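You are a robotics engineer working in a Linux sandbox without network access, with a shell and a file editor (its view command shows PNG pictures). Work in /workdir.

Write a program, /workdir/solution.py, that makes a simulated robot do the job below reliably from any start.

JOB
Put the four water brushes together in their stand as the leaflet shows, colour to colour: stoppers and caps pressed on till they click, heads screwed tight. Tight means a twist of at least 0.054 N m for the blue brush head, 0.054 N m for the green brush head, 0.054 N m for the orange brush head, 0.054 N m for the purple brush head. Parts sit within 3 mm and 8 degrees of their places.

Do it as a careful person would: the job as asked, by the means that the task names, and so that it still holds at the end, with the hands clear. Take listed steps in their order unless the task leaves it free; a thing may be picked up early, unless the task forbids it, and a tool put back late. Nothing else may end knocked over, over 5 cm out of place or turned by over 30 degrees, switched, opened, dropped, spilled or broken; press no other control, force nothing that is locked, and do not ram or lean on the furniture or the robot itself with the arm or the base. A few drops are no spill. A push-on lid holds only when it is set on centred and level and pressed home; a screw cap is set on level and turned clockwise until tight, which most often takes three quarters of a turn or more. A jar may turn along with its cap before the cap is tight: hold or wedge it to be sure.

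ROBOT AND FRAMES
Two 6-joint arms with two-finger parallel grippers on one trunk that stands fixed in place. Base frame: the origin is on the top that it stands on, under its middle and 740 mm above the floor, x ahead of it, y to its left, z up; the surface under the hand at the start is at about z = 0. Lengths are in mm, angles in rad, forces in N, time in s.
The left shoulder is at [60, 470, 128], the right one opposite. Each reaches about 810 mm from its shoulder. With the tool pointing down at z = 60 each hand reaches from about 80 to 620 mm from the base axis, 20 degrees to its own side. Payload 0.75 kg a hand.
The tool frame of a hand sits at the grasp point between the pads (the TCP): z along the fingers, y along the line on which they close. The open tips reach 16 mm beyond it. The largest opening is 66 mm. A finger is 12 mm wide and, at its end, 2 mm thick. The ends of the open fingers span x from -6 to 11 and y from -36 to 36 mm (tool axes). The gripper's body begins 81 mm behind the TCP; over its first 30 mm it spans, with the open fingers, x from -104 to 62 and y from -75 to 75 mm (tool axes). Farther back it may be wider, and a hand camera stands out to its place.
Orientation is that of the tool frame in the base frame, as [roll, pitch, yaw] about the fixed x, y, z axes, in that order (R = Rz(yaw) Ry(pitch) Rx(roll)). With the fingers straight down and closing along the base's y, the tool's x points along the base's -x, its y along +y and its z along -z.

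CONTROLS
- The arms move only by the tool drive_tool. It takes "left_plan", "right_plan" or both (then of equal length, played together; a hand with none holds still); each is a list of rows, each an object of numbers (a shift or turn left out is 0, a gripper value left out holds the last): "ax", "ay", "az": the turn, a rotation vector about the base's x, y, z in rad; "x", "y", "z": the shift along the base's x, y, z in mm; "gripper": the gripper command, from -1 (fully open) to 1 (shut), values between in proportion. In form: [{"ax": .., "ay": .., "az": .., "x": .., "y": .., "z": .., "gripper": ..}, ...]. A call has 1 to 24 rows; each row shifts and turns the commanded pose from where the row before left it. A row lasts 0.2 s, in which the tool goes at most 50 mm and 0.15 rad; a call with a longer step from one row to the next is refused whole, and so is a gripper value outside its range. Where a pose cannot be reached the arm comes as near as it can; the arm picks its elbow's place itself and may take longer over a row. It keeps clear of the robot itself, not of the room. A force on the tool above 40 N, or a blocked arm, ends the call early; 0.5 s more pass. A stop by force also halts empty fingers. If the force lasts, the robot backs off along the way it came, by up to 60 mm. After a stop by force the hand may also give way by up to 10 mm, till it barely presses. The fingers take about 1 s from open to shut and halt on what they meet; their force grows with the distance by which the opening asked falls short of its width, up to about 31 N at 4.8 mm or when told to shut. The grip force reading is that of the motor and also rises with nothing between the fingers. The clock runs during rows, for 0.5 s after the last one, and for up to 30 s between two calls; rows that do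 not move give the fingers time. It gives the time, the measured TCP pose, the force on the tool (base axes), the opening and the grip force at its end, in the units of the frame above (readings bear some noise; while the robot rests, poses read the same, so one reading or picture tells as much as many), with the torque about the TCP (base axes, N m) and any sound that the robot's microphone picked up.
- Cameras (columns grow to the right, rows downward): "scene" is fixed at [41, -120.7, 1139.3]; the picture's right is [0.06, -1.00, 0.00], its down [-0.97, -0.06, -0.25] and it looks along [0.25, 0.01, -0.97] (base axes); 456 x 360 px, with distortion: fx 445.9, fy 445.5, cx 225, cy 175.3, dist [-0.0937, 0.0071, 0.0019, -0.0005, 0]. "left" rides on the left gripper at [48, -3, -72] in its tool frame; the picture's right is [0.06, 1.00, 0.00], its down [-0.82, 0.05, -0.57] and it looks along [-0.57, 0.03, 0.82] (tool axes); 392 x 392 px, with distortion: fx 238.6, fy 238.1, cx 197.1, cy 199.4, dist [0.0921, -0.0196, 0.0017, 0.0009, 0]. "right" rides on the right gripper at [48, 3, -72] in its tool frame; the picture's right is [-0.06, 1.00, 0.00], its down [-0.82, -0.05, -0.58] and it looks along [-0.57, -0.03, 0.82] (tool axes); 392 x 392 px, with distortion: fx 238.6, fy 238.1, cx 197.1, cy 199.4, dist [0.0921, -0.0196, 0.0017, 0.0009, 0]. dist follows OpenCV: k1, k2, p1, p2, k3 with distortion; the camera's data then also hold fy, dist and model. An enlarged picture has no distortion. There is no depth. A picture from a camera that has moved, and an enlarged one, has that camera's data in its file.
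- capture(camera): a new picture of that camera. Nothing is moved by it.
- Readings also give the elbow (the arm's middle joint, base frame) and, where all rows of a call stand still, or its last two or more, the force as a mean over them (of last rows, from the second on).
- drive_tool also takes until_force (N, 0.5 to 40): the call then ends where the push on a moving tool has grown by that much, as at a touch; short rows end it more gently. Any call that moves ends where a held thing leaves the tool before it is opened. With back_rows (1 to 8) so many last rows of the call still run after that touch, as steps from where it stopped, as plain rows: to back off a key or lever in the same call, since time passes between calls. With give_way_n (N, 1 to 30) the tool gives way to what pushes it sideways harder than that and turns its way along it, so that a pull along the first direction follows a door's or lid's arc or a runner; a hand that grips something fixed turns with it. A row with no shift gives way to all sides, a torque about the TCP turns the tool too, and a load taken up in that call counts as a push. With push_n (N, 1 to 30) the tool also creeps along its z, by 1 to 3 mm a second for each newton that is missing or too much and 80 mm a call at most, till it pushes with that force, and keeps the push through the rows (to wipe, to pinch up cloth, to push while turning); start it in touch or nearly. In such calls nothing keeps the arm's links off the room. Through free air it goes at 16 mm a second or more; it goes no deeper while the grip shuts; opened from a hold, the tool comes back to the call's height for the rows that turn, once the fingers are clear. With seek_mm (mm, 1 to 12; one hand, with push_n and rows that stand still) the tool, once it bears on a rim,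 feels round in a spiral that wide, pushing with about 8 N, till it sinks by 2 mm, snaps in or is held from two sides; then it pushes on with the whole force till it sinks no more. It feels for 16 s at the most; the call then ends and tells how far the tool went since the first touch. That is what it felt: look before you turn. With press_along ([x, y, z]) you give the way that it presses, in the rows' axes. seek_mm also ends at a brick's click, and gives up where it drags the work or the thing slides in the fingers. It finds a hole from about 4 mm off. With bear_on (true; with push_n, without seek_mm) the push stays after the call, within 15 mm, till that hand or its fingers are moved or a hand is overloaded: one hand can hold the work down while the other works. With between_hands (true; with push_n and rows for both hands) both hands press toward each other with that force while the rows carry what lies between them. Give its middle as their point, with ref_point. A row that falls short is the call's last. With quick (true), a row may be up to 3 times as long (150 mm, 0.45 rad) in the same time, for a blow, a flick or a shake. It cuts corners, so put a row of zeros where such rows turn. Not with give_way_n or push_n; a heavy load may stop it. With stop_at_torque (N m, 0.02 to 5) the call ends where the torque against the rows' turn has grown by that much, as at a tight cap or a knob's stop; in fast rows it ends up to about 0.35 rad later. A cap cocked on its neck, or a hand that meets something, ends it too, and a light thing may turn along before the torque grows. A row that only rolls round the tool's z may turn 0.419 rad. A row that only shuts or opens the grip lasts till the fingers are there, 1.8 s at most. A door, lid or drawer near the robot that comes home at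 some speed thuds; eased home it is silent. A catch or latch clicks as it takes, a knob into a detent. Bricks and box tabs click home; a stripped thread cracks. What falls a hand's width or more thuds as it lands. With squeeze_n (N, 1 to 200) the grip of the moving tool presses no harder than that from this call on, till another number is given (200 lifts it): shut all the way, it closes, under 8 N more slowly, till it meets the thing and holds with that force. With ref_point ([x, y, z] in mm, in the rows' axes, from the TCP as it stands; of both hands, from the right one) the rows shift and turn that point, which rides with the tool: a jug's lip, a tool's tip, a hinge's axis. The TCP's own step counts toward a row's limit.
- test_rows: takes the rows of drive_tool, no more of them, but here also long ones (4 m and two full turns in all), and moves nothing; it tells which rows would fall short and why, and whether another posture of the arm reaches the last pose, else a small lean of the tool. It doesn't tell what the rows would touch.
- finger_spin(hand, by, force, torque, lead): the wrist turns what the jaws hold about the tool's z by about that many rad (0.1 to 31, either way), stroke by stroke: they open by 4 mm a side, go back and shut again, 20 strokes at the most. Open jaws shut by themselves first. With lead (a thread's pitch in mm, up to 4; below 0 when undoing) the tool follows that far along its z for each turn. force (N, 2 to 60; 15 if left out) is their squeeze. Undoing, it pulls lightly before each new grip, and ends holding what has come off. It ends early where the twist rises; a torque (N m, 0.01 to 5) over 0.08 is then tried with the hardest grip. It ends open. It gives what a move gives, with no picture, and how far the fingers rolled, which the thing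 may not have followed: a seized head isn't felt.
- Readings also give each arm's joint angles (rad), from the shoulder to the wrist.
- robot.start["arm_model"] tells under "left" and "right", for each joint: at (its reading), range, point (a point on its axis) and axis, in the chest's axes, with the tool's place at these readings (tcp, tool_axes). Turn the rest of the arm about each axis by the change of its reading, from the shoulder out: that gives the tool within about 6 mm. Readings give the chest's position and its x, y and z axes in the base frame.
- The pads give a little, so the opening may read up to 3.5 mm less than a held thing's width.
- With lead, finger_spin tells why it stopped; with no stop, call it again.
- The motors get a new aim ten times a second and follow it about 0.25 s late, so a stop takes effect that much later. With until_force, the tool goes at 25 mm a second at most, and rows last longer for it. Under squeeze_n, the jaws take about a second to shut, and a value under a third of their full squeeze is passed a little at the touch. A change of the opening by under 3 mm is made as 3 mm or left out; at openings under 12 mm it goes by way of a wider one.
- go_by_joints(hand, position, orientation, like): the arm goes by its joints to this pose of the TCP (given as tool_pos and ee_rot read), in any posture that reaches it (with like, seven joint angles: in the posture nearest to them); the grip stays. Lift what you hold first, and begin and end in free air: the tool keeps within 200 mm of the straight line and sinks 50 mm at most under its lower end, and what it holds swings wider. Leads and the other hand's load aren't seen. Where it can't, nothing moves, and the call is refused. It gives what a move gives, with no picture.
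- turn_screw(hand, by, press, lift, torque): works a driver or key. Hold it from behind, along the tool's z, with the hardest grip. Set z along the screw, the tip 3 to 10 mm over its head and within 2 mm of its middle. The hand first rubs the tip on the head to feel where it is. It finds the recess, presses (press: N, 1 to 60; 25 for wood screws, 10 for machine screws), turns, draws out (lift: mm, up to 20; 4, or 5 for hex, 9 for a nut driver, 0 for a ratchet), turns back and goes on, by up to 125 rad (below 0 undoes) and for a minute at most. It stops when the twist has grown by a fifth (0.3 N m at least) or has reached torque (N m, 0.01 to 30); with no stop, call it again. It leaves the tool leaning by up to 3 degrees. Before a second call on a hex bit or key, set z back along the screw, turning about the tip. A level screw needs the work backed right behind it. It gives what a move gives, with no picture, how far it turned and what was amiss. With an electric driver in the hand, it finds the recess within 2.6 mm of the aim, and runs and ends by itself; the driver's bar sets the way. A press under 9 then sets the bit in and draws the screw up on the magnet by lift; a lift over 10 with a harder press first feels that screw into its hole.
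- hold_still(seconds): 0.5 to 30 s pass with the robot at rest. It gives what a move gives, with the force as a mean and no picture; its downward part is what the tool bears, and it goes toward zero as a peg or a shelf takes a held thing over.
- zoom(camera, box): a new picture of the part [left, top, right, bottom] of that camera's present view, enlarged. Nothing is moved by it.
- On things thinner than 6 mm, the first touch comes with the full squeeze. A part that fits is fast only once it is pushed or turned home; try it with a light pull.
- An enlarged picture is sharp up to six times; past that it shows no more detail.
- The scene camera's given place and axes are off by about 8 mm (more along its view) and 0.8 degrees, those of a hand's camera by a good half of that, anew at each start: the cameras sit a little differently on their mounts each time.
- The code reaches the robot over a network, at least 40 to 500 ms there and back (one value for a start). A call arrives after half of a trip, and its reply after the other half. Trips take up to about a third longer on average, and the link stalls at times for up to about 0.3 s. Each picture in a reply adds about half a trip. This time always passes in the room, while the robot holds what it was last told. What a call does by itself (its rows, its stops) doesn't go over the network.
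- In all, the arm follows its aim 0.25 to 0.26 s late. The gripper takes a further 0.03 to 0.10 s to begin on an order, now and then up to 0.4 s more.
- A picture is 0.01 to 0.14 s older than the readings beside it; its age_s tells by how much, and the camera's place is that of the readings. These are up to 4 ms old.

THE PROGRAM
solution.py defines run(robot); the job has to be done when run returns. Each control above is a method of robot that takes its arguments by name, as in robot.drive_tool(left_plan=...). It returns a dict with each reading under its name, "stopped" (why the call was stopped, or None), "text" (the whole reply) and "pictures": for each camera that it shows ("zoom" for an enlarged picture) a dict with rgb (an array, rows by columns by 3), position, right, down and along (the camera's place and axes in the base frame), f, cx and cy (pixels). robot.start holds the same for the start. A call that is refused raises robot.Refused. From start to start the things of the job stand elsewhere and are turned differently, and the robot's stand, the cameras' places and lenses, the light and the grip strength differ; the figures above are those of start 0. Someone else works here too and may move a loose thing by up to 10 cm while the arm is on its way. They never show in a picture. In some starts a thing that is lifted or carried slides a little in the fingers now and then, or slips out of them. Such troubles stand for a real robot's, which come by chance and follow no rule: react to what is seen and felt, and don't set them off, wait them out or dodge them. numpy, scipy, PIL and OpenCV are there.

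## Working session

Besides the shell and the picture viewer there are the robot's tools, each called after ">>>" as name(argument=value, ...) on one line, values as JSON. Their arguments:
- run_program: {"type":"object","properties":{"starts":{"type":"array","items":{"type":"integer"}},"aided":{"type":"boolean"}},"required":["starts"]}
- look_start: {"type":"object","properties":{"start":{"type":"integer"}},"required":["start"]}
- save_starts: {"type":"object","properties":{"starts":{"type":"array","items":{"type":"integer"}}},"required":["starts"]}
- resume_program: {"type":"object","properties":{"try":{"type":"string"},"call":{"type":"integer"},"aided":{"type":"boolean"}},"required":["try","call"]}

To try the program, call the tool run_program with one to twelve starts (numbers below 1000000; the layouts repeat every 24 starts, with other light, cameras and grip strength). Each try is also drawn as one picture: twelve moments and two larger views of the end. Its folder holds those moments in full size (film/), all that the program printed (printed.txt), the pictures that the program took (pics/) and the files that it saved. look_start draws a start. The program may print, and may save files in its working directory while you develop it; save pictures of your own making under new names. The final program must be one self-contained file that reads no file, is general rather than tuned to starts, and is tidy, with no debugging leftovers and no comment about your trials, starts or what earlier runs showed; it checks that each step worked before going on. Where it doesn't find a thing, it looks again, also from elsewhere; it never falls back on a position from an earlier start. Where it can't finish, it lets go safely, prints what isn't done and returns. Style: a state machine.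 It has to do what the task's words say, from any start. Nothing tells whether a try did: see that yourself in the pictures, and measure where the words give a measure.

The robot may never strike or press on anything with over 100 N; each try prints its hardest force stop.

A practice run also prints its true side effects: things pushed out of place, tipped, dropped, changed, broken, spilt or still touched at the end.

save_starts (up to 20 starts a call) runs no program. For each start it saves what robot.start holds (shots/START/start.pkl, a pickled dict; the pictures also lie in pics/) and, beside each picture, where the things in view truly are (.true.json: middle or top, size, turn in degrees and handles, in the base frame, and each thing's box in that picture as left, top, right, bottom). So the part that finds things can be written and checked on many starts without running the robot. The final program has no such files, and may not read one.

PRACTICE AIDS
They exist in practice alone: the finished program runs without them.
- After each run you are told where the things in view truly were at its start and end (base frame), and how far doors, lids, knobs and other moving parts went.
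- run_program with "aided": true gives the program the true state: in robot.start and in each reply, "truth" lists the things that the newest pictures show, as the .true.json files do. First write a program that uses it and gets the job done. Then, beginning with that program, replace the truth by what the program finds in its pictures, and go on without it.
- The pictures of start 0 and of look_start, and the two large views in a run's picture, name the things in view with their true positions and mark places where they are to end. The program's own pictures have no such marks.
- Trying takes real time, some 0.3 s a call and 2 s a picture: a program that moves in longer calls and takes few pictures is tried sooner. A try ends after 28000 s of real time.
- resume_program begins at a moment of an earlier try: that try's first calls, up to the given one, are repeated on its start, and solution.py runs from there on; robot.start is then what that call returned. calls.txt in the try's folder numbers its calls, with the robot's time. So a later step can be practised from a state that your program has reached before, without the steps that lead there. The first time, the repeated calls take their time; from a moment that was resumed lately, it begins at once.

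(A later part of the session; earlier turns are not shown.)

```bash
cd /workdir; ls -R runs/004_start0; cat runs/004_start0/calls.txt; cat runs/004_start0/pics/001*.json; python3 - <<'E'
import cv2,glob,numpy as np
fs=sorted(glob.glob('runs/004_start0/pics/*zoom*.png'))
ims=[cv2.imread(f) for f in fs]
print([i.shape for i in ims])
g=[cv2.resize(i,(620,434),interpolation=cv2.INTER_CUBIC) for i in ims[:6]]
cv2.imwrite('my/leaf.png',np.vstack([np.hstack(g[:3]),np.hstack(g[3:])]))
g=[cv2.resize(i,(int(i.shape[1]*500/i.shape[0]),500),interpolation=cv2.INTER_CUBIC) for i in ims[6:]]
cv2.imwrite('my/parts.png',np.hstack(g))
E
```

```text
runs/004_start0:
calls.txt
film
film.png
pics
printed.txt
solution.py

runs/004_start0/film:
00_0s.png
01_0s.png
02_0s.png
03_5s.png
04_5s.png
05_5s.png
06_5s.png
07_5s.png
08_5s.png
09_6s.png
10_6s.png
11_6s.png

runs/004_start0/pics:
000_left.json
000_left.png
000_right.json
000_right.png
000_scene.json
000_scene.png
001_zoom.json
001_zoom.png
002_zoom.json
002_zoom.png
003_zoom.json
003_zoom.png
004_zoom.json
004_zoom.png
005_zoom.json
005_zoom.png
006_zoom.json
006_zoom.png
007_zoom.json
007_zoom.png
008_zoom.json
008_zoom.png
009_zoom.json
009_zoom.png
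011_zoom.json
011_zoom.png
1 0.2 s zoom
2 0.8 s zoom
3 1.4 s zoom
4 2.1 s zoom
5 2.7 s zoom
6 3.3 s zoom
7 3.9 s zoom
8 4.5 s zoom
9 5.2 s zoom
10 5.8 s zoom
{"position": [41.0, -120.7, 1139.3], "right": [0.0585, -0.9983, 0.0], "down": [-0.967, -0.0566, -0.2485], "along": [0.248, 0.0145, -0.9686], "f": 1980.1, "cx": 545.1, "cy": 814.8, "age_s": 0.076}[(360, 456, 3), (360, 456, 3), (360, 456, 3), (360, 456, 3), (360, 456, 3), (360, 456, 3), (360, 456, 3), (360, 456, 3), (360, 456, 3), (360, 456, 3)]
```

View /workdir/my/leaf.png

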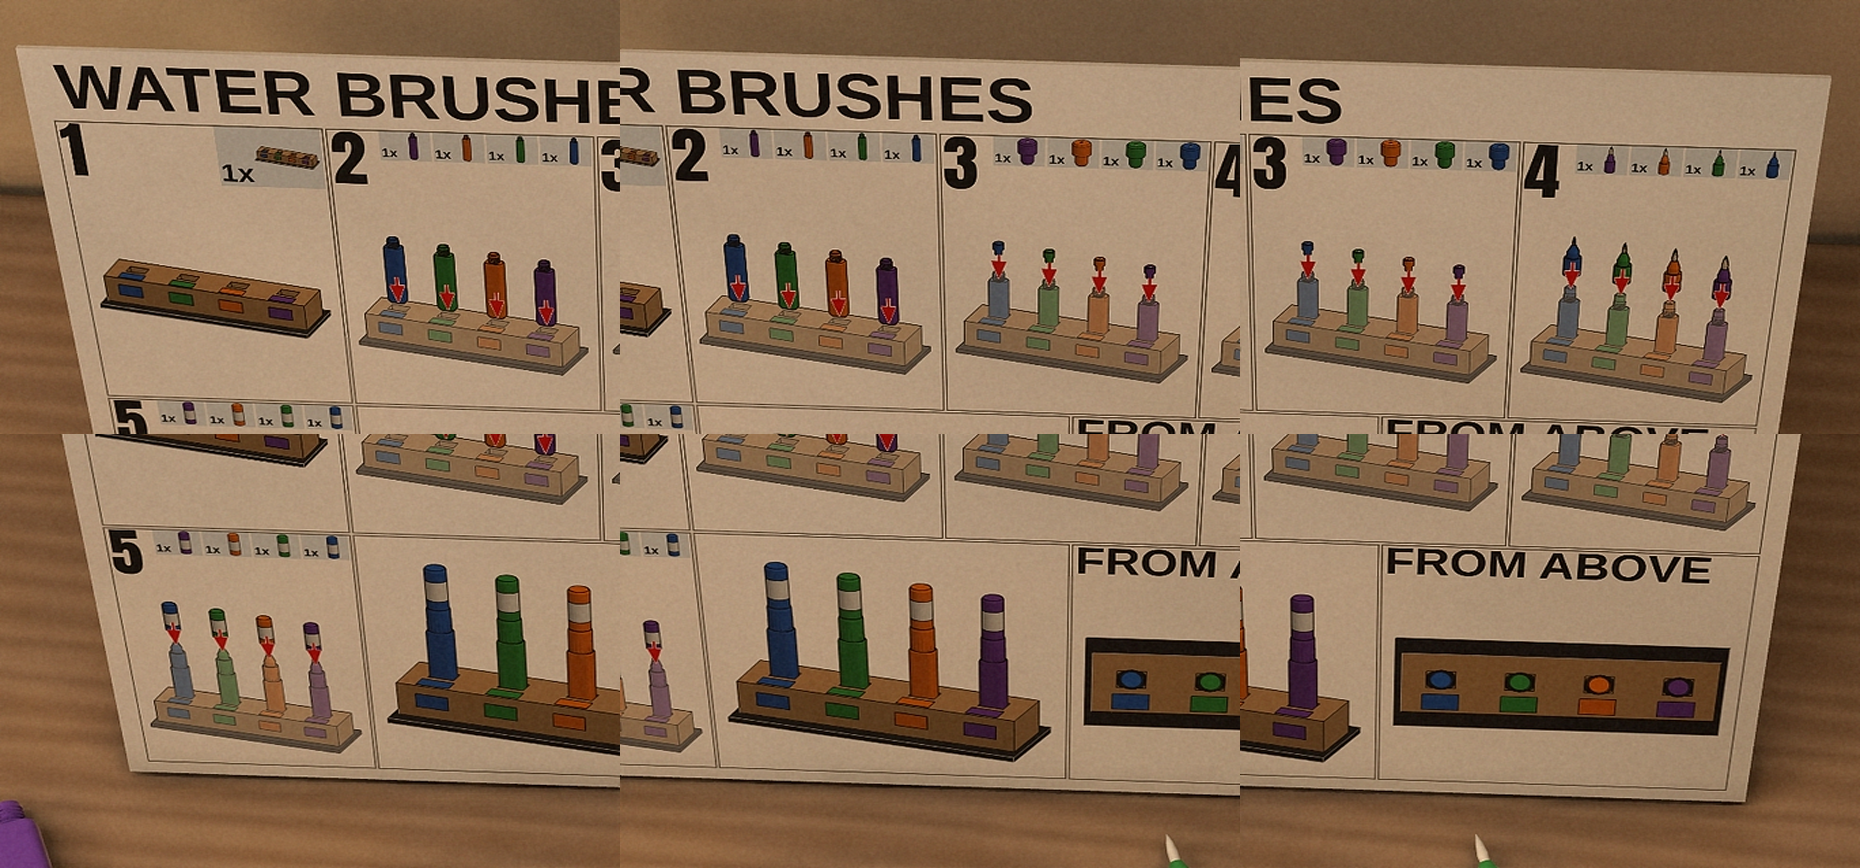

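View /workdir/my/parts.png

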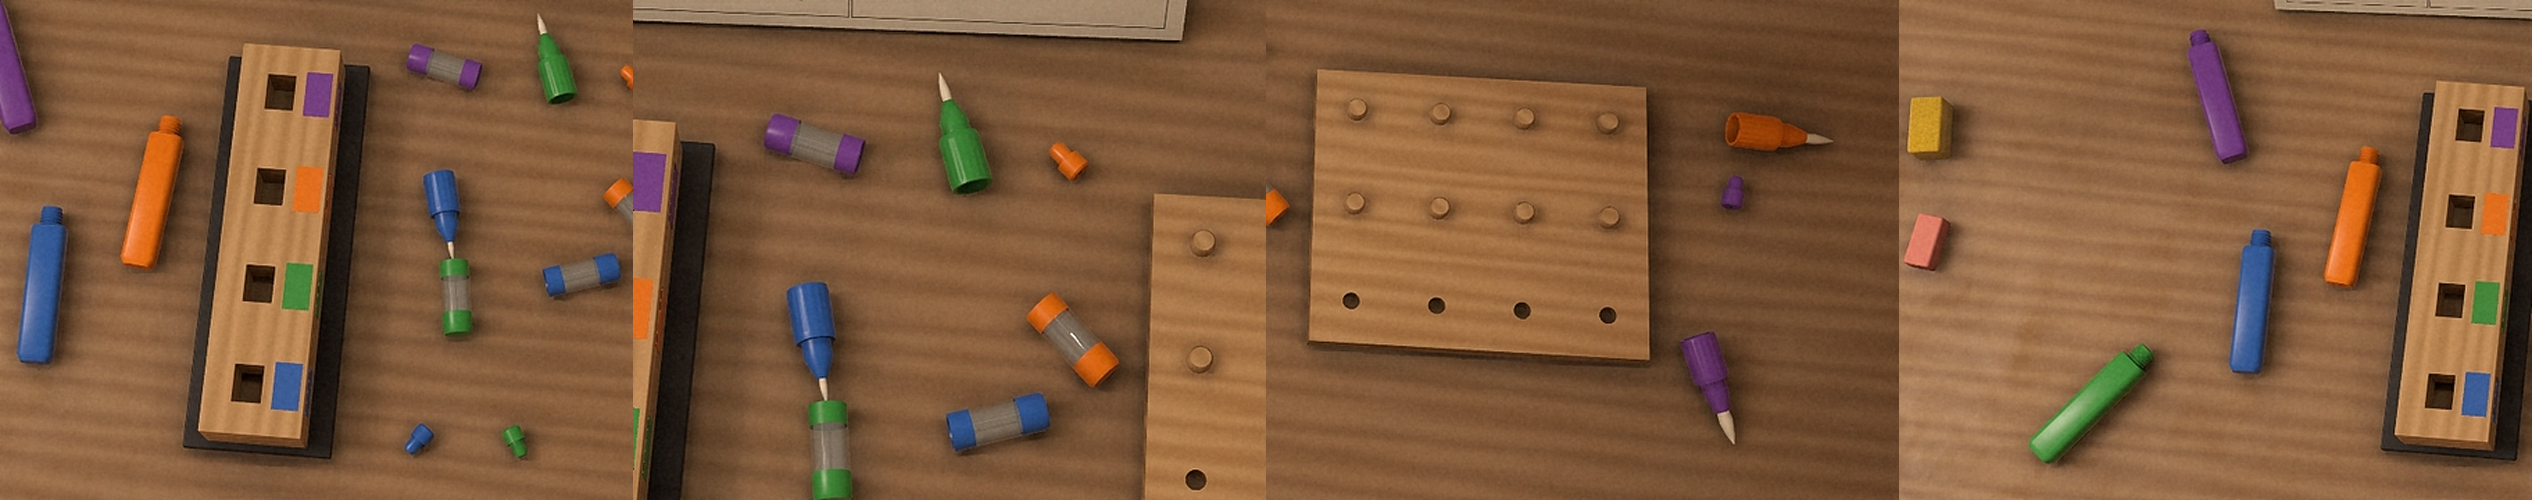

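View /workdir/runs/004_start0/film.png

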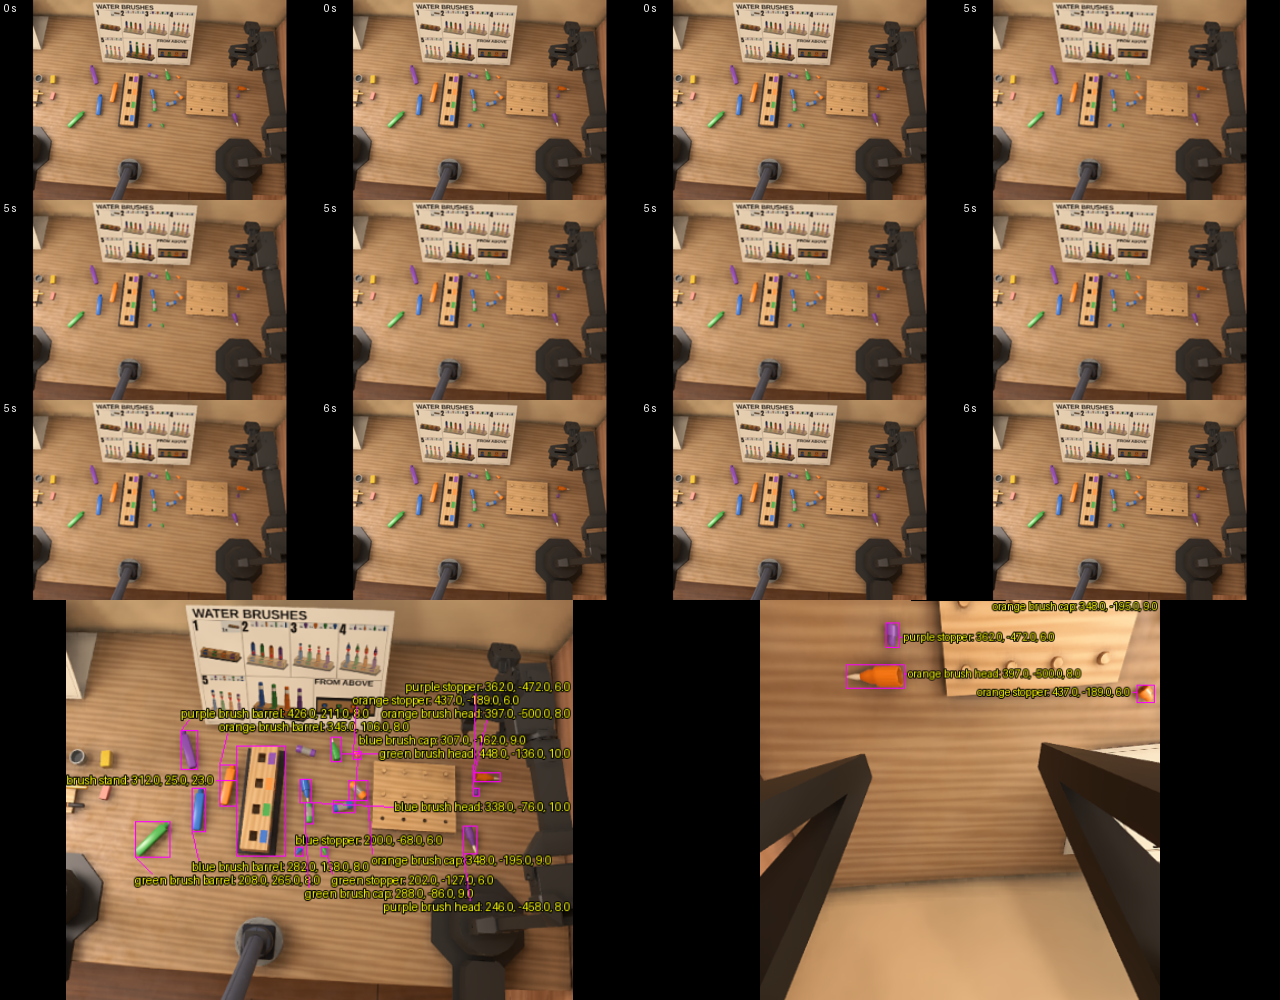

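```bash
cd /workdir; cat > solution.py <<'E'
import numpy as np, time, pickle, os
from scipy.spatial.transform import Rotation as Rot
def run(robot):
    print(os.getcwd(), os.cpu_count(), os.listdir('.'))
    print([k for k in robot.start.keys()]); print(dir(robot))
    print(robot.start.get('truth'))
    r=robot.drive_tool(right_plan=[dict(x=-20,y=40,z=-20)]*5)
    print(r['text']); print(r.keys(), type(r['pictures']), list(r['pictures'].keys()))
    p0=np.array(r['right_tool_pos'])
    for d in [(0,0,0),(1,0,0),(1,0,0),(1,0,0),(1,0,0),(-1,0,0),(-1,0,0),(-1,0,0),(-1,0,0),(0,1,0),(0,1,0),(0,1,0),(0,-1,0),(0,-1,0),(0,-1,0),(0,0,1),(0,0,1),(0,0,1),(0,0,-1),(0,0,-1),(0,0,-1),(5,0,0),(-5,0,0),(0,5,0),(0,-5,0),(0,0,5),(0,0,-5),(20,0,0),(-20,0,0),(0,20,0),(0,-20,0),(0,0,20),(0,0,-20)]:
        t=time.time()
        r=robot.drive_tool(right_plan=[dict(x=d[0],y=d[1],z=d[2])])
        p=np.array(r['right_tool_pos'])
        print(d,np.round(p-p0,1),r['right_ee_rot'],r['right_contact_force'],r['time'],round(time.time()-t,2))
    r=robot.hold_still(seconds=1); print(r['text'])
    r=robot.capture(camera='right'); print(r['text'], r.keys())
    r=robot.zoom(camera='right',box=[100,0,300,200]); print(r['text'],{k:v for k,v in r['pictures']['zoom'].items() if k!='rgb'}, r['pictures']['zoom']['rgb'].shape)
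    print(robot.test_rows(right_plan=[dict(x=300,y=300)]))
    r=robot.go_by_joints(hand='right',position=[330,-120,120],orientation=[3.14,0,3.14]); print(r['text'])
    r=robot.capture(camera='right')
    r=robot.capture(camera='scene')
E
```

```text
(no output)
```

>>> run_program(starts=[0], aided=true)

```text
start 0: the program ran to its end; ended at 46 s after 41 calls; force stops 0; side effects: none; picture: runs/005_start0/film.png
truly, at the start (base frame, mm): brush stand middle [312.0, 25.0, 23.0], turned -1.0 degrees; blue brush barrel middle [282.0, 168.0, 8.0], turned -90.0 degrees; green brush barrel middle [208.0, 265.0, 8.0], turned -130.0 degrees; orange brush barrel middle [345.0, 106.0, 8.0], turned -97.0 degrees; purple brush barrel middle [426.0, 211.0, 8.0], turned -68.0 degrees; blue stopper middle [200.0, -68.0, 6.0], turned 142.0 degrees; blue brush head middle [338.0, -76.0, 10.0], turned -114.0 degrees; blue brush cap middle [307.0, -162.0, 9.0], turned 107.0 degrees; green stopper middle [202.0, -127.0, 6.0], turned -152.0 degrees; green brush head middle [448.0, -136.0, 10.0], turned -72.0 degrees; green brush cap middle [288.0, -86.0, 9.0], turned -83.0 degrees; orange stopper middle [437.0, -189.0, 6.0], turned 47.0 degrees; orange brush head middle [397.0, -500.0, 8.0], turned -40.0 degrees; orange brush cap middle [348.0, -195.0, 9.0], turned -43.0 degrees; purple stopper middle [362.0, -472.0, 6.0], turned -12.0 degrees; purple brush head middle [246.0, -458.0, 8.0], turned -108.0 degrees
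truly, at the end (base frame, mm): brush stand middle [312.0, 25.0, 23.0], turned -1.0 degrees; blue brush barrel middle [282.0, 168.0, 8.0], turned -90.0 degrees; green brush barrel middle [208.0, 265.0, 8.0], turned -130.0 degrees; orange brush barrel middle [345.0, 106.0, 8.0], turned -97.0 degrees; purple brush barrel middle [426.0, 211.0, 8.0], turned -68.0 degrees; blue stopper middle [200.0, -68.0, 6.0], turned 142.0 degrees; blue brush head middle [338.0, -76.0, 10.0], turned -114.0 degrees; blue brush cap middle [307.0, -162.0, 9.0], turned 107.0 degrees; green stopper middle [202.0, -127.0, 6.0], turned -152.0 degrees; green brush head middle [448.0, -136.0, 10.0], turned -72.0 degrees; green brush cap middle [288.0, -86.0, 9.0], turned -83.0 degrees; orange stopper middle [437.0, -189.0, 6.0], turned 47.0 degrees; orange brush head middle [397.0, -500.0, 8.0], turned -40.0 degrees; orange brush cap middle [348.0, -195.0, 9.0], turned -43.0 degrees; purple stopper middle [362.0, -472.0, 6.0], turned -12.0 degrees; purple brush head middle [246.0, -458.0, 8.0], turned -108.0 degrees
ze': [21.0, 16.0, 97.0], 'yaw': -97.0, 'tilt': 90, 'foot_top_z': [0.0, 16.0]}, {'name': 'purple brush barrel', 'centre': [426.0, 211.0, 8.0], 'size': [21.0, 16.0, 97.0], 'yaw': -68.0, 'tilt': 90, 'foot_top_z': [0.0, 16.0]}, {'name': 'blue stopper', 'centre': [200.0, -68.0, 6.0], 'size': [12.0, 12.0, 18.0], 'yaw': 142.0, 'tilt': 90, 'foot_top_z': [0.0, 12.0]}, {'name': 'blue brush head', 'centre': [338.0, -76.0, 10.0], 'size': [20.0, 20.0, 56.0], 'yaw': -114.0, 'tilt': 90, 'foot_top_z': [0.0, 20.0]}, {'name': 'blue brush cap', 'centre': [307.0, -162.0, 9.0], 'size': [18.0, 18.0, 45.0], 'yaw': 107.0, 'tilt': 90, 'foot_top_z': [0.0, 18.0]}, {'name': 'green stopper', 'centre': [202.0, -127.0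, 6.0], 'size': [12.0, 12.0, 18.0], 'yaw': -152.0, 'tilt': 90, 'foot_top_z': [0.0, 12.0]}, {'name': 'green brush head', 'centre': [448.0, -136.0, 10.0], 'size': [20.0, 20.0, 59.0], 'yaw': -72.0, 'tilt': 90, 'foot_top_z': [-2.0, 21.0]}, {'name': 'green brush cap', 'centre': [288.0, -86.0, 9.0], 'size': [18.0, 18.0, 45.0], 'yaw': -83.0, 'tilt': 90, 'foot_top_z': [0.0, 18.0]}, {'name': 'orange stopper', 'centre': [437.0, -189.0, 6.0], 'size': [12.0, 12.0, 18.0], 'yaw': 47.0, 'tilt': 90, 'foot_top_z': [0.0, 12.0]}, {'name': 'orange brush head', 'centre': [397.0, -500.0, 8.0], 'size': [20.0, 20.0, 62.0], 'yaw': -40.0, 'tilt': 100, 'foot_top_z': [-8.0, 25.0]}, {'name': 'orange brush cap', 'centre': [348.0, -195.0, 9.0], 'size': [18.0, 18.0, 45.0], 'yaw': -43.0, 'tilt': 90, 'foot_top_z': [0.0, 18.0]}, {'name': 'purple stopper', 'centre': [362.0, -472.0, 6.0], 'size': [12.0, 12.0, 18.0], 'yaw': -12.0, 'tilt': 90, 'foot_top_z': [0.0, 12.0]}, {'name': 'purple brush head', 'centre': [246.0, -458.0, 8.0], 'size': [20.0, 20.0, 63.0], 'yaw': -108.0, 'tilt': 100, 'foot_top_z': [-9.0, 25.0]}], 'pictures': {}}
time: 44.1
left_tool_pos: [394.5, 471.1, 239.4]
left_ee_rot: [3.142, -0.019, 3.14]
left_contact_force: [-1.6, 0.3, -0.7]
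left_moment: [-0.04, -0.07, 0.02]
left_opening: 65.9
left_finger_force: 0.0
left_joint angles: [-0.003, -0.07, 0.0, 1.614, 0.0, 1.618, -0.005]
left_elbow: [98.8, 470.0, 431.0]
right_tool_pos: [327.5, -125.5, 112.0]
right_ee_rot: [-3.121, -0.017, 3.138]
right_contact_force: [-7.3, -9.1, -1.9]
right_moment: [-0.12, 0.05, 0.1]
right_opening: 65.9
right_finger_force: 0.1
right_joint angles: [0.909, 0.326, 0.0, 1.518, 0.002, 1.323, 0.911]
right_elbow: [154.1, -349.0, 393.1]
chest position: [0.1, 0.2, 128.1]
chest axes: [[1.0, 0.0, 0.0], [0.0, 1.0, 0.0], [0.0, 0.0, 1.0]]
```

```bash
cd /workdir; d=$(ls -d runs/* | tail -1); cut -c1-420 $d/printed.txt; ls $d/pics | head -20; ls $d/pics | wc -l
```

```text
/workdir/runs/005_start0 2 ['.link', 'solution.py', 'printed.txt', 'pics']
['stopped', 'text', 'time', 'left_tool_pos', 'left_ee_rot', 'left_contact_force', 'left_moment', 'left_opening', 'left_finger_force', 'left_joint angles', 'left_elbow', 'right_tool_pos', 'right_ee_rot', 'right_contact_force', 'right_moment', 'right_opening', 'right_finger_force', 'right_joint angles', 'right_elbow', 'chest position', 'chest axes', 'truth', 'pictures', 'arm_model']
['Refused', '__class__', '__copy__', '__deepcopy__', '__delattr__', '__dict__', '__dir__', '__doc__', '__eq__', '__firstlineno__', '__format__', '__ge__', '__getattr__', '__getattribute__', '__getstate__', '__gt__', '__hash__', '__init__', '__init_subclass__', '__le__', '__lt__', '__module__', '__ne__', '__new__', '__reduce__', '__reduce_ex__', '__repr__', '__setattr__', '__sizeof__', '__static_attributes__', '__str_
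[{'name': 'brush stand', 'centre': [312.0, 25.0, 23.0], 'size': [250.0, 90.0, 46.0], 'yaw': -1.0, 'tilt': 0, 'foot_top_z': [0.0, 46.0]}, {'name': 'blue brush barrel', 'centre': [282.0, 168.0, 8.0], 'size': [21.0, 16.0, 97.0], 'yaw': -90.0, 'tilt': 90, 'foot_top_z': [0.0, 16.0]}, {'name': 'green brush barrel', 'centre': [208.0, 265.0, 8.0], 'size': [21.0, 16.0, 97.0], 'yaw': -130.0, 'tilt': 90, 'foot_top_z': [0.0, 16.
time: 1.8
left_tool_pos: [394.4, 471.0, 239.4]
left_ee_rot: [3.142, -0.019, 3.14]
left_contact_force: [-0.8, -0.9, 0.0]
left_moment: [-0.06, -0.1, -0.03]
left_opening: 65.9
left_finger_force: 0.0
left_joint angles: [-0.003, -0.07, 0.0, 1.614, 0.0, 1.618, -0.005]
left_elbow: [98.8, 470.0, 431.0]
right_tool_pos: [313.4, -217.0, 152.4]
right_ee_rot: [-3.133, -0.01, -3.138]
right_contact_force: [0.7, 0.6, 4.2]
right_moment: [-0.03, 0.07, 0.11]
right_opening: 65.9
right_finger_force: 0.1
right_joint angles: [0.784, 0.035, 0.0, 1.784, 0.002, 1.337, 0.78]
right_elbow: [109.9, -420.1, 425.9]
right joints allow a turn about the tool's z of: [2.269, -3.84]
chest position: [0.1, 0.2, 128.1]
chest axes: [[1.0, 0.0, 0.0], [0.0, 1.0, 0.0], [0.0, 0.0, 1.0]]
dict_keys(['stopped', 'text', 'time', 'left_tool_pos', 'left_ee_rot', 'left_contact_force', 'left_moment', 'left_opening', 'left_finger_force', 'left_joint angles', 'left_elbow', 'right_tool_pos', 'right_ee_rot', 'right_contact_force', 'right_moment', 'right_opening', 'right_finger_force', 'right_joint angles', 'right_elbow', "right joints allow a turn about the tool's z of", 'chest position', 'chest axes', 'truth', 
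(0, 0, 0) [ 0.   0.  -0.7] [-3.131, -0.01, -3.14] [2.2, 1.9, 3.0] 2.9 0.52
(1, 0, 0) [ 0.2  0.2 -1.2] [-3.131, -0.01, -3.14] [0.0, 0.0, 2.8] 4.0 0.56
(1, 0, 0) [ 0.2  0.4 -2.3] [-3.129, -0.012, 3.142] [-2.6, -2.4, 0.2] 5.1 0.56
(1, 0, 0) [ 0.2  0.4 -4.1] [-3.126, -0.016, 3.142] [-5.2, -4.0, -1.7] 6.2 0.65
(1, 0, 0) [ 0.2  0.3 -4.9] [-3.124, -0.018, 3.142] [-6.0, -4.7, -1.7] 7.4 0.54
(-1, 0, 0) [ 0.2  0.3 -4.9] [-3.124, -0.019, -3.142] [-6.7, -3.7, -1.4] 8.5 0.52
(-1, 0, 0) [ 0.2  0.4 -4.9] [-3.124, -0.019, -3.142] [-4.3, -2.8, -0.5] 9.6 0.52
(-1, 0, 0) [ 0.2  0.4 -4.9] [-3.124, -0.019, -3.142] [-1.1, -0.2, 0.3] 10.8 0.54
(-1, 0, 0) [ 0.2  0.4 -4.9] [-3.124, -0.019, -3.142] [-1.0, -1.2, 0.3] 11.9 0.67
(0, 1, 0) [ 0.2  0.4 -4.9] [-3.124, -0.019, -3.142] [-2.5, -3.0, -0.8] 13.0 0.53
(0, 1, 0) [ 0.2  0.4 -4.9] [-3.124, -0.018, 3.14] [-4.5, -5.8, -1.1] 14.1 0.55
(0, 1, 0) [ 0.1  1.1 -5.5] [-3.124, -0.019, 3.138] [-4.5, -7.1, -2.5] 15.2 0.56
(0, -1, 0) [ 0.1  1.1 -5.4] [-3.124, -0.019, 3.138] [-5.8, -6.4, -2.9] 16.4 0.55
(0, -1, 0) [ 0.1  1.1 -5.4] [-3.124, -0.019, 3.138] [-4.1, -5.0, -1.1] 17.5 0.68
(0, -1, 0) [ 0.3  1.3 -5.4] [-3.124, -0.017, 3.138] [0.1, -0.4, 0.4] 18.6 0.58
(0, 0, 1) [ 0.2  1.3 -5.4] [-3.124, -0.019, 3.138] [-1.9, -1.9, -0.6] 19.8 0.6
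(0, 0, 1) [-0.2  0.9 -5.4] [-3.122, -0.021, 3.138] [-0.1, -1.2, -1.6] 20.9 0.59
(0, 0, 1) [-0.6  0.1 -5.3] [-3.119, -0.023, 3.138] [-1.1, -1.7, -2.8] 22.0 0.55
(0, 0, -1) [-0.6  0.2 -5.3] [-3.119, -0.023, 3.138] [-0.9, -0.4, -0.4] 23.2 0.7
(0, 0, -1) [-0.3  0.7 -5.4] [-3.123, -0.021, 3.138] [0.0, 0.9, 0.4] 24.3 0.59
(0, 0, -1) [ 0.4  1.5 -5.5] [-3.126, -0.017, 3.14] [2.6, 2.2, 1.3] 25.5 0.56
(5, 0, 0) [ 1.5  1.6 -7.6] [-3.122, -0.019, 3.142] [-8.2, -6.3, -3.5] 26.6 0.56
(-5, 0, 0) [ 1.9  1.5 -7.3] [-3.122, -0.019, 3.142] [2.3, 1.1, 1.1] 27.7 0.54
(0, 5, 0) [ 0.3  2.8 -6.6] [-3.122, -0.019, 3.14] [-5.1, -6.9, -3.5] 28.8 0.67
(0, -5, 0) [ 0.4  3.  -6.3] [-3.122, -0.019, 3.14] [2.9, 3.0, 1.5] 30.0 0.55
(0, 0, 5) [-1.2  1.1 -6.4] [-3.114, -0.028, 3.14] [0.6, 1.1, -3.9] 31.1 0.53
(0, 0, -5) [ 0.6  2.8 -6.4] [-3.122, -0.021, -3.141] [2.8, 3.6, 2.1] 32.4 0.6
(20, 0, 0) [16.7  0.7 -5.5] [-3.122, -0.019, 3.14] [-7.2, -5.3, -2.7] 33.5 0.55
(-20, 0, 0) [ 3.3  1.3 -6.6] [-3.119, -0.023, 3.141] [8.8, 6.9, 1.6] 34.6 0.67
(0, 20, 0) [-0.1 17.8 -4.7] [-3.123, -0.019, 3.142] [-5.3, -6.9, -2.7] 35.7 0.55
(0, -20, 0) [ 1.7  4.3 -6.9] [-3.119, -0.023, 3.14] [7.2, 8.4, 1.5] 36.9 0.57
(0, 0, 20) [-1.2  1.   7.9] [-3.11, -0.031, 3.14] [0.2, -0.3, -4.7] 38.0 0.57
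(0, 0, -20) [ 0.7  3.2 -2.4] [-3.128, -0.014, 3.14] [2.5, 3.1, 3.3] 39.1 0.58
time: 41.0
left_tool_pos: [394.5, 471.0, 239.4]
left_ee_rot: [3.142, -0.019, 3.14]
left_contact_force: [-2.0, 0.5, -1.3]
left_mean force: [-1.65, 0.17, -1.28]
left_moment: [-0.03, -0.11, 0.0]
left_opening: 65.9
left_finger_force: 0.0
left_joint angles: [-0.003, -0.07, 0.0, 1.614, 0.0, 1.618, -0.005]
left_elbow: [98.8, 470.0, 431.0]
right_tool_pos: [314.1, -214.0, 149.2]
right_ee_rot: [-3.129, -0.012, 3.139]
right_contact_force: [1.9, 2.7, 3.0]
right_mean force: [1.64, 2.3, 3.01]
right_moment: [-0.06, 0.12, -0.09]
right_opening: 65.9
right_finger_force: 0.1
right_joint angles: [0.789, 0.049, 0.0, 1.777, 0.0, 1.333, 0.789]
right_elbow: [112.0, -417.0, 424.9]
chest position: [0.1, 0.2, 128.1]
chest axes: [[1.0, 0.0, 0.0], [0.0, 1.0, 0.0], [0.0, 0.0, 1.0]]
taken dict_keys(['stopped', 'text', 'taken', 'truth', 'pictures'])
1.99 times; it has an f, cx and cy of its own {'position': array([ 267.4, -209.6,  219.8]), 'right': array([ 0.0604,  0.998 , -0.014 ]), 'down': array([ 0.8243, -0.042 ,  0.5646]), 'along': array([ 0.5629, -0.0456, -0.8253]), 'f': 474.7, 'cx': 190.5, 'cy': 379.0, 'age_s': 0.023} (392, 392, 3)
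{'stopped': None, 'text': 'right hand would fall short: row 1 (row 1: the arm is stretched; short by 222.0 mm and 0.0 rad; no clear posture reaches the last pose from here)', 'right hand would fall short': 'row 1 (row 1: the arm is stretched; short by 222.0 mm and 0.0 rad; no clear posture reaches the last pose from here)', 'truth': [{'name': 'brush stand', 'centre': [312.0, 25.0, 23.0], 'size': [250.0, 90.0, 46.0], 
time: 44.1
left_tool_pos: [394.5, 471.1, 239.4]
left_ee_rot: [3.142, -0.019, 3.14]
left_contact_force: [-1.6, 0.3, -0.7]
left_moment: [-0.04, -0.07, 0.02]
left_opening: 65.9
left_finger_force: 0.0
left_joint angles: [-0.003, -0.07, 0.0, 1.614, 0.0, 1.618, -0.005]
left_elbow: [98.8, 470.0, 431.0]
right_tool_pos: [327.5, -125.5, 112.0]
right_ee_rot: [-3.121, -0.017, 3.138]
right_contact_force: [-7.3, -9.1, -1.9]
right_moment: [-0.12, 0.05, 0.1]
right_opening: 65.9
right_finger_force: 0.1
right_joint angles: [0.909, 0.326, 0.0, 1.518, 0.002, 1.323, 0.911]
right_elbow: [154.1, -349.0, 393.1]
chest position: [0.1, 0.2, 128.1]
chest axes: [[1.0, 0.0, 0.0], [0.0, 1.0, 0.0], [0.0, 0.0, 1.0]]
000_left.json
000_left.png
000_right.json
000_right.png
000_scene.json
000_scene.png
043_right.json
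043_right.png
044_zoom.json
044_zoom.png
048_right.json
048_right.png
049_scene.json
049_scene.png
14
```

```bash
cd /workdir; mkdir -p dev; cat > dev/kin.py <<'E'
import numpy as np
from scipy.spatial.transform import Rotation as Rot
SIDE={'left':1.0,'right':-1.0}
QLO=np.array([-3.05433,-1.81514,0.03491,-3.05433,-1.8326,-3.05433]); QHI=np.array([3.05433,1.22173,3.10669,3.05433,2.19911,3.05433])
UP=np.array([59.55,0,300.0]); FORE=300.0; HAND=199.75
def rx(a): c,s=np.cos(a),np.sin(a); return np.array([[1,0,0],[0,c,-s],[0,s,c]])
def ry(a): c,s=np.cos(a),np.sin(a); return np.array([[c,0,s],[0,1,0],[-s,0,c]])
def rz(a): c,s=np.cos(a),np.sin(a); return np.array([[c,-s,0],[s,c,0],[0,0,1]])
TOOL=ry(np.pi/2)
def shoulder(h): return np.array([60.0,470.0*SIDE[h],128.0])
def sgn(h): s=-SIDE[h]; return np.array([s,1,1,s,1,s])
def fk(h,q,full=False):
    q=np.asarray(q)*sgn(h); S=shoulder(h)
    R1=rz(q[0]); R2=R1@ry(q[1]); E=S+R2@UP; R3=R2@ry(q[2]-np.pi/2); W=E+R3[:,0]*FORE
    R4=R3@rx(q[3]); R5=R4@ry(q[4]); R6=R5@rx(q[5]); p=W+R6[:,0]*HAND
    if full:
        ax=np.array([[0,0,1],R1[:,1],R1[:,1],R3[:,0],R4[:,1],R5[:,0]])*sgn(h)[:,None]
        return p,R6@TOOL,np.array([S,S,E,W,W,W]),ax
    return p,R6@TOOL
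def jac(h,q):
    p,R,pts,ax=fk(h,q,True)
    return np.vstack([np.cross(ax,p-pts).T,ax.T])
def ik_all(h,p,R):
    S=shoulder(h); W=np.asarray(p)-R[:,2]*HAND-S
    q1=np.arctan2(W[1],W[0]); r=np.hypot(W[0],W[1]); d=np.hypot(r,W[2]); L=np.hypot(UP[0],UP[2])
    if d>L+FORE-1e-6 or d<20: return []
    A=np.arccos((L*L+d*d-FORE**2)/(2*L*d)); el=np.arctan2(W[2],r)
    q2=np.arctan2(UP[2],UP[0])-(el+A)
    e=np.array([np.cos(el+A),np.sin(el+A)])*L
    fp=np.arctan2(-(W[2]-e[1]),r-e[0]); q3=fp-q2+np.pi/2
    M=(rz(q1)@ry(fp)).T@R@TOOL.T
    out=[]
    for s in (1,-1):
        q5=s*np.arccos(np.clip(M[0,0],-1,1)); q4=np.arctan2(s*M[1,0],-s*M[2,0]); q6=np.arctan2(s*M[0,1],s*M[0,2])
        out.append(np.array([q1,q2,q3,q4,q5,q6])*sgn(h))
    return out
def ik(h,p,R,near):
    s=ik_all(h,p,R)
    if not s: return None
    s=[near+(q-near+np.pi)%(2*np.pi)-np.pi for q in s]
    return min(s,key=lambda q:np.abs(q-near).sum())
def rpy(R): return Rot.from_matrix(R).as_euler('xyz')
def mat(e): return Rot.from_euler('xyz',e).as_matrix()
def rv(R): return Rot.from_matrix(R).as_rotvec()
def ex(v): return Rot.from_rotvec(v).as_matrix()
def q6(r,h): return np.delete(np.array(r[h+'_joint angles']),2)
def pose(r,h): return np.array(r[h+'_tool_pos'],float),mat(r[h+'_ee_rot'])
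def aim(az,el,roll=0.0):
    """tool pointing along azimuth az, el below horizontal, camera underneath at roll 0"""
    return rz(az)@ry(el)@rx(roll)@TOOL
E
cat > dev/t1.py <<'E'
import pickle,sys; sys.path.insert(0,'/workdir/dev')
from kin import *
for s in range(6):
    d=pickle.load(open(f'/workdir/shots/{s}/start.pkl','rb'))
    for h in SIDE:
        m=d['arm_model'][h]; q=np.delete(m['at'],2); p,R=fk(h,q)
        print(s,h,np.round(p-np.array(m['tcp'])-[0,0,128],2),np.round(rv(R@np.array(m['tool_axes'])),4),np.round(ik(h,*pose(d,h),q)-q,4), np.round(rv(R@pose(d,h)[1].T),3))
        c=d['pictures'][h]; pp,RR=pose(d,h); print('    cam',np.round(RR.T@(c['position']-pp),1),np.round(RR.T@c['along'],3),np.round(RR.T@c['right'],3),c['cx'],c['cy'],c['fy'],c['dist'])
E
python3 dev/t1.py
```

```text
0 left [-0.13  0.04 -0.01] [-0.      0.0007 -0.0007] [ 0.0001 -0.001   0.0017  0.0005 -0.0018  0.0003] [ 0.     0.001 -0.   ]
    cam [ 49.   -2.5 -71.5] [-0.573  0.035  0.819] [0.061 0.998 0.   ] 197.1 199.4 238.1 [ 0.0921 -0.0196  0.0017  0.0009  0.    ]
0 right [-0.1   0.06 -0.08] [0.     0.0009 0.0008] [-0.0005 -0.0002 -0.0008 -0.      0.0002 -0.0002] [-0.     0.001  0.   ]
    cam [ 47.9   3.2 -69.9] [-0.574 -0.035  0.818] [-0.06   0.998  0.001] 197.1 199.4 238.1 [ 0.0921 -0.0196  0.0017  0.0009  0.    ]
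1 left [-0.06  0.04 -0.11] [ 0.0001  0.0008 -0.0007] [ 0.0005  0.0013 -0.003  -0.0021  0.0022  0.0001] [-0.001  0.001 -0.001]
    cam [ 48.1  -2.3 -69.5] [-0.572  0.034  0.819] [0.06  0.998 0.001] 197.1 199.4 238.1 [ 0.0921 -0.0196  0.0017  0.0009  0.    ]
1 right [-0.04  0.02 -0.1 ] [-0.0001  0.0008  0.0009] [-0.0006  0.0004 -0.0001  0.0005 -0.0008  0.    ] [-0.001  0.     0.001]
    cam [ 47.8   3.1 -70.2] [-0.574 -0.035  0.818] [-0.06   0.998  0.   ] 197.1 199.4 238.1 [ 0.0921 -0.0196  0.0017  0.0009  0.    ]
2 left [-0.04  0.04 -0.12] [ 0.0001  0.0009 -0.0007] [ 0.0004 -0.002   0.0037 -0.0007 -0.0025  0.0013] [ 0.     0.001 -0.001]
    cam [ 48.9  -2.3 -71.1] [-0.573  0.035  0.819] [ 0.059  0.998 -0.001] 197.1 199.4 238.1 [ 0.0921 -0.0196  0.0017  0.0009  0.    ]
2 right [-0.05 -0.03  0.03] [-0.      0.0007  0.0008] [ 0.001   0.0001 -0.     -0.0009 -0.0002  0.0004] [ 0.001  0.    -0.   ]
    cam [ 47.7   3.  -70.1] [-0.573 -0.034  0.819] [-0.061  0.998 -0.002] 197.1 199.4 238.1 [ 0.0921 -0.0196  0.0017  0.0009  0.    ]
3 left [-0.11 -0.03  0.01] [-0.0001  0.0009 -0.0007] [ 0.0001 -0.0018  0.0025 -0.0006 -0.0016  0.0011] [ 0.     0.001 -0.001]
    cam [ 49.   -2.6 -71.2] [-0.574  0.036  0.818] [ 0.061  0.998 -0.002] 197.1 199.4 238.1 [ 0.0921 -0.0196  0.0017  0.0009  0.    ]
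3 right [-0.05  0.05 -0.05] [0.0001 0.0009 0.0008] [-0.     -0.001   0.001   0.0001 -0.0011  0.0009] [-0.001  0.001  0.001]
    cam [ 47.7   3.4 -70. ] [-0.575 -0.033  0.818] [-0.058  0.998 -0.   ] 197.1 199.4 238.1 [ 0.0921 -0.0196  0.0017  0.0009  0.    ]
4 left [-0.13 -0.01 -0.04] [-0.0001  0.0008 -0.0008] [ 0.0001 -0.0014  0.0021 -0.0002 -0.0028  0.0008] [-0.     0.002 -0.001]
    cam [ 48.9  -2.5 -71.6] [-0.573  0.035  0.819] [ 0.06   0.998 -0.001] 197.1 199.4 238.1 [ 0.0921 -0.0196  0.0017  0.0009  0.    ]
4 right [-0.08  0.02 -0.06] [0.0001 0.0007 0.0009] [ 0.0005 -0.0003  0.0012 -0.0009 -0.001   0.0016] [0.001 0.    0.001]
    cam [ 47.8   3.  -70.5] [-0.574 -0.033  0.818] [-0.059  0.998 -0.002] 197.1 199.4 238.1 [ 0.0921 -0.0196  0.0017  0.0009  0.    ]
5 left [-0.07 -0.01 -0.08] [ 0.0001  0.0009 -0.0008] [ 0.     -0.0299  0.0604 -0.0003 -0.0311  0.0012] [ 0.     0.001 -0.001]
    cam [ 49.2  -2.1 -71.4] [-0.575  0.034  0.817] [0.06  0.998 0.   ] 197.1 199.4 238.1 [ 0.0921 -0.0196  0.0017  0.0009  0.    ]
5 right [-0.07 -0.03 -0.01] [0.     0.0008 0.0008] [-0.0004  0.0009 -0.0012  0.0001 -0.0004  0.0008] [-0.     0.001  0.001]
    cam [ 47.8   3.1 -70. ] [-0.575 -0.035  0.817] [-0.059  0.998  0.001] 197.1 199.4 238.1 [ 0.0921 -0.0196  0.0017  0.0009  0.    ]
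```

```bash
cd /workdir
cat > solution.py <<'E'
import sys; sys.path.insert(0,'/workdir/dev')
import numpy as np, time, pickle
from kin import *
def run(robot):
    log=[]; 
    def go(h,p,R,q=None):
        qs=[q for q in ik_all(h,np.array(p,float),R) if (q>QLO).all() and (q<QHI).all()]
        q=min(qs,key=lambda q:abs(q[3])+0.5*abs(q[5]))
        r=robot.go_by_joints(hand=h,position=[float(x) for x in p],orientation=[float(x) for x in rpy(R)],like=[float(x) for x in np.insert(q,2,0)])
        return q,r
    def step(h,qa,qb,n=1,rest=0):
        rows=[]
        for i in range(n):
            p0,R0=fk(h,qa+(qb-qa)*i/n); p1,R1=fk(h,qa+(qb-qa)*(i+1)/n); w=rv(R1@R0.T); d=p1-p0
            rows.append(dict(x=d[0],y=d[1],z=d[2],ax=w[0],ay=w[1],az=w[2]))
        rows+= [dict(x=0)]*rest
        return robot.drive_tool(**{h+'_plan':[{k:float(v) for k,v in r.items()} for r in rows]})
    def rec(tag,h,qc,r,pic=False):
        e={k:v for k,v in r.items() if k not in('pictures','text')}; e.update(tag=tag,h=h,qc=qc.copy())
        if pic:
            t=time.time(); c=robot.capture(camera=h); e['pic']=dict(c['pictures'][h]); print('pic',time.time()-t)
        log.append(e)
    h='right'
    qc,r=go(h,[290,-110,150],aim(np.radians(90),np.radians(45)))
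    rec('go',h,qc,r,True)
    for j in range(6):
        for d in [0.06,-0.01,-0.01,-0.01,-0.01,-0.08,0.01,0.01,0.01,0.01,0.02]:
            d*= (0.5 if j<3 else 1.5)
            qn=qc.copy(); qn[j]+=d; r=step(h,qc,qn,2); qc=qn
            rec(f'j{j}',h,qc,r,False)
    pickle.dump(log,open('log.pkl','wb'))
    # postures looking at the stand
    for (p,az,el,roll) in [([300,-30,130],90,90,0),([300,-30,130],45,90,0),([300,-30,130],0,90,0),([300,-30,130],135,90,0),([300,-20,120],90,60,0),([300,-20,120],90,30,0),([300,-30,120],30,30,0),([300,-30,120],60,45,0),([300,-30,130],90,15,0),([300,-30,160],90,45,180),([250,-30,120],90,60,0),([370,-30,120],90,60,0),([330,-150,150],90,60,0),([330,-330,110],90,70,0),([330,-330,110],0,70,0),([330,-100,70],90,70,0),([220,-110,50],90,70,0),([320,-200,60],90,70,0),([440,-190,60],90,70,0)]:
        try:
            qc,r=go(h,p,aim(*np.radians([az,el,roll])))
        except Exception as e:
            print('fail',p,az,el,e); continue
        r=robot.hold_still(seconds=0.5)
        rec('pose',h,qc,r,True)
    pickle.dump(log,open('log.pkl','wb'))
E
```

```text
(no output)
```

>>> run_program(starts=[0])

```text
start 0: the program ran to its end; ended at 174 s after 125 calls; force stops 0; side effects: none; picture: runs/006_start0/film.png
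truly, at the start (base frame, mm): brush stand middle [312.0, 25.0, 23.0], turned -1.0 degrees; blue brush barrel middle [282.0, 168.0, 8.0], turned -90.0 degrees; green brush barrel middle [208.0, 265.0, 8.0], turned -130.0 degrees; orange brush barrel middle [345.0, 106.0, 8.0], turned -97.0 degrees; purple brush barrel middle [426.0, 211.0, 8.0], turned -68.0 degrees; blue stopper middle [200.0, -68.0, 6.0], turned 142.0 degrees; blue brush head middle [338.0, -76.0, 10.0], turned -114.0 degrees; blue brush cap middle [307.0, -162.0, 9.0], turned 107.0 degrees; green stopper middle [202.0, -127.0, 6.0], turned -152.0 degrees; green brush head middle [448.0, -136.0, 10.0], turned -72.0 degrees; green brush cap middle [288.0, -86.0, 9.0], turned -83.0 degrees; orange stopper middle [437.0, -189.0, 6.0], turned 47.0 degrees; orange brush head middle [397.0, -500.0, 8.0], turned -40.0 degrees; orange brush cap middle [348.0, -195.0, 9.0], turned -43.0 degrees; purple stopper middle [362.0, -472.0, 6.0], turned -12.0 degrees; purple brush head middle [246.0, -458.0, 8.0], turned -108.0 degrees
truly, at the end (base frame, mm): brush stand middle [312.0, 25.0, 23.0], turned -1.0 degrees; blue brush barrel middle [282.0, 168.0, 8.0], turned -90.0 degrees; green brush barrel middle [208.0, 265.0, 8.0], turned -130.0 degrees; orange brush barrel middle [345.0, 106.0, 8.0], turned -97.0 degrees; purple brush barrel middle [426.0, 211.0, 8.0], turned -68.0 degrees; blue stopper middle [200.0, -68.0, 6.0], turned 142.0 degrees; blue brush head middle [338.0, -76.0, 10.0], turned -114.0 degrees; blue brush cap middle [307.0, -162.0, 9.0], turned 107.0 degrees; green stopper middle [202.0, -127.0, 6.0], turned -152.0 degrees; green brush head middle [448.0, -136.0, 10.0], turned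 -72.0 degrees; green brush cap middle [288.0, -86.0, 9.0], turned -83.0 degrees; orange stopper middle [437.0, -189.0, 6.0], turned 47.0 degrees; orange brush head middle [397.0, -500.0, 8.0], turned -40.0 degrees; orange brush cap middle [348.0, -195.0, 9.0], turned -43.0 degrees; purple brush head middle [246.0, -458.0, 8.0], turned -108.0 degrees; purple brush cap middle [437.0, -69.0, 9.0], turned -171.0 degrees
pic 0.8234355449676514
pic 0.6679713726043701
pic 0.7968490123748779
pic 0.8678038120269775
pic 0.7101237773895264
pic 0.7129406929016113
pic 0.8764753341674805
pic 0.8107583522796631
pic 0.6013686656951904
pic 0.5435962677001953
pic 0.5313496589660645
pic 0.6900632381439209
pic 0.9245178699493408
pic 0.5915036201477051
pic 0.5625510215759277
pic 0.5045406818389893
pic 0.7153172492980957
pic 0.5287675857543945
pic 0.547551155090332
pic 0.526768684387207
```

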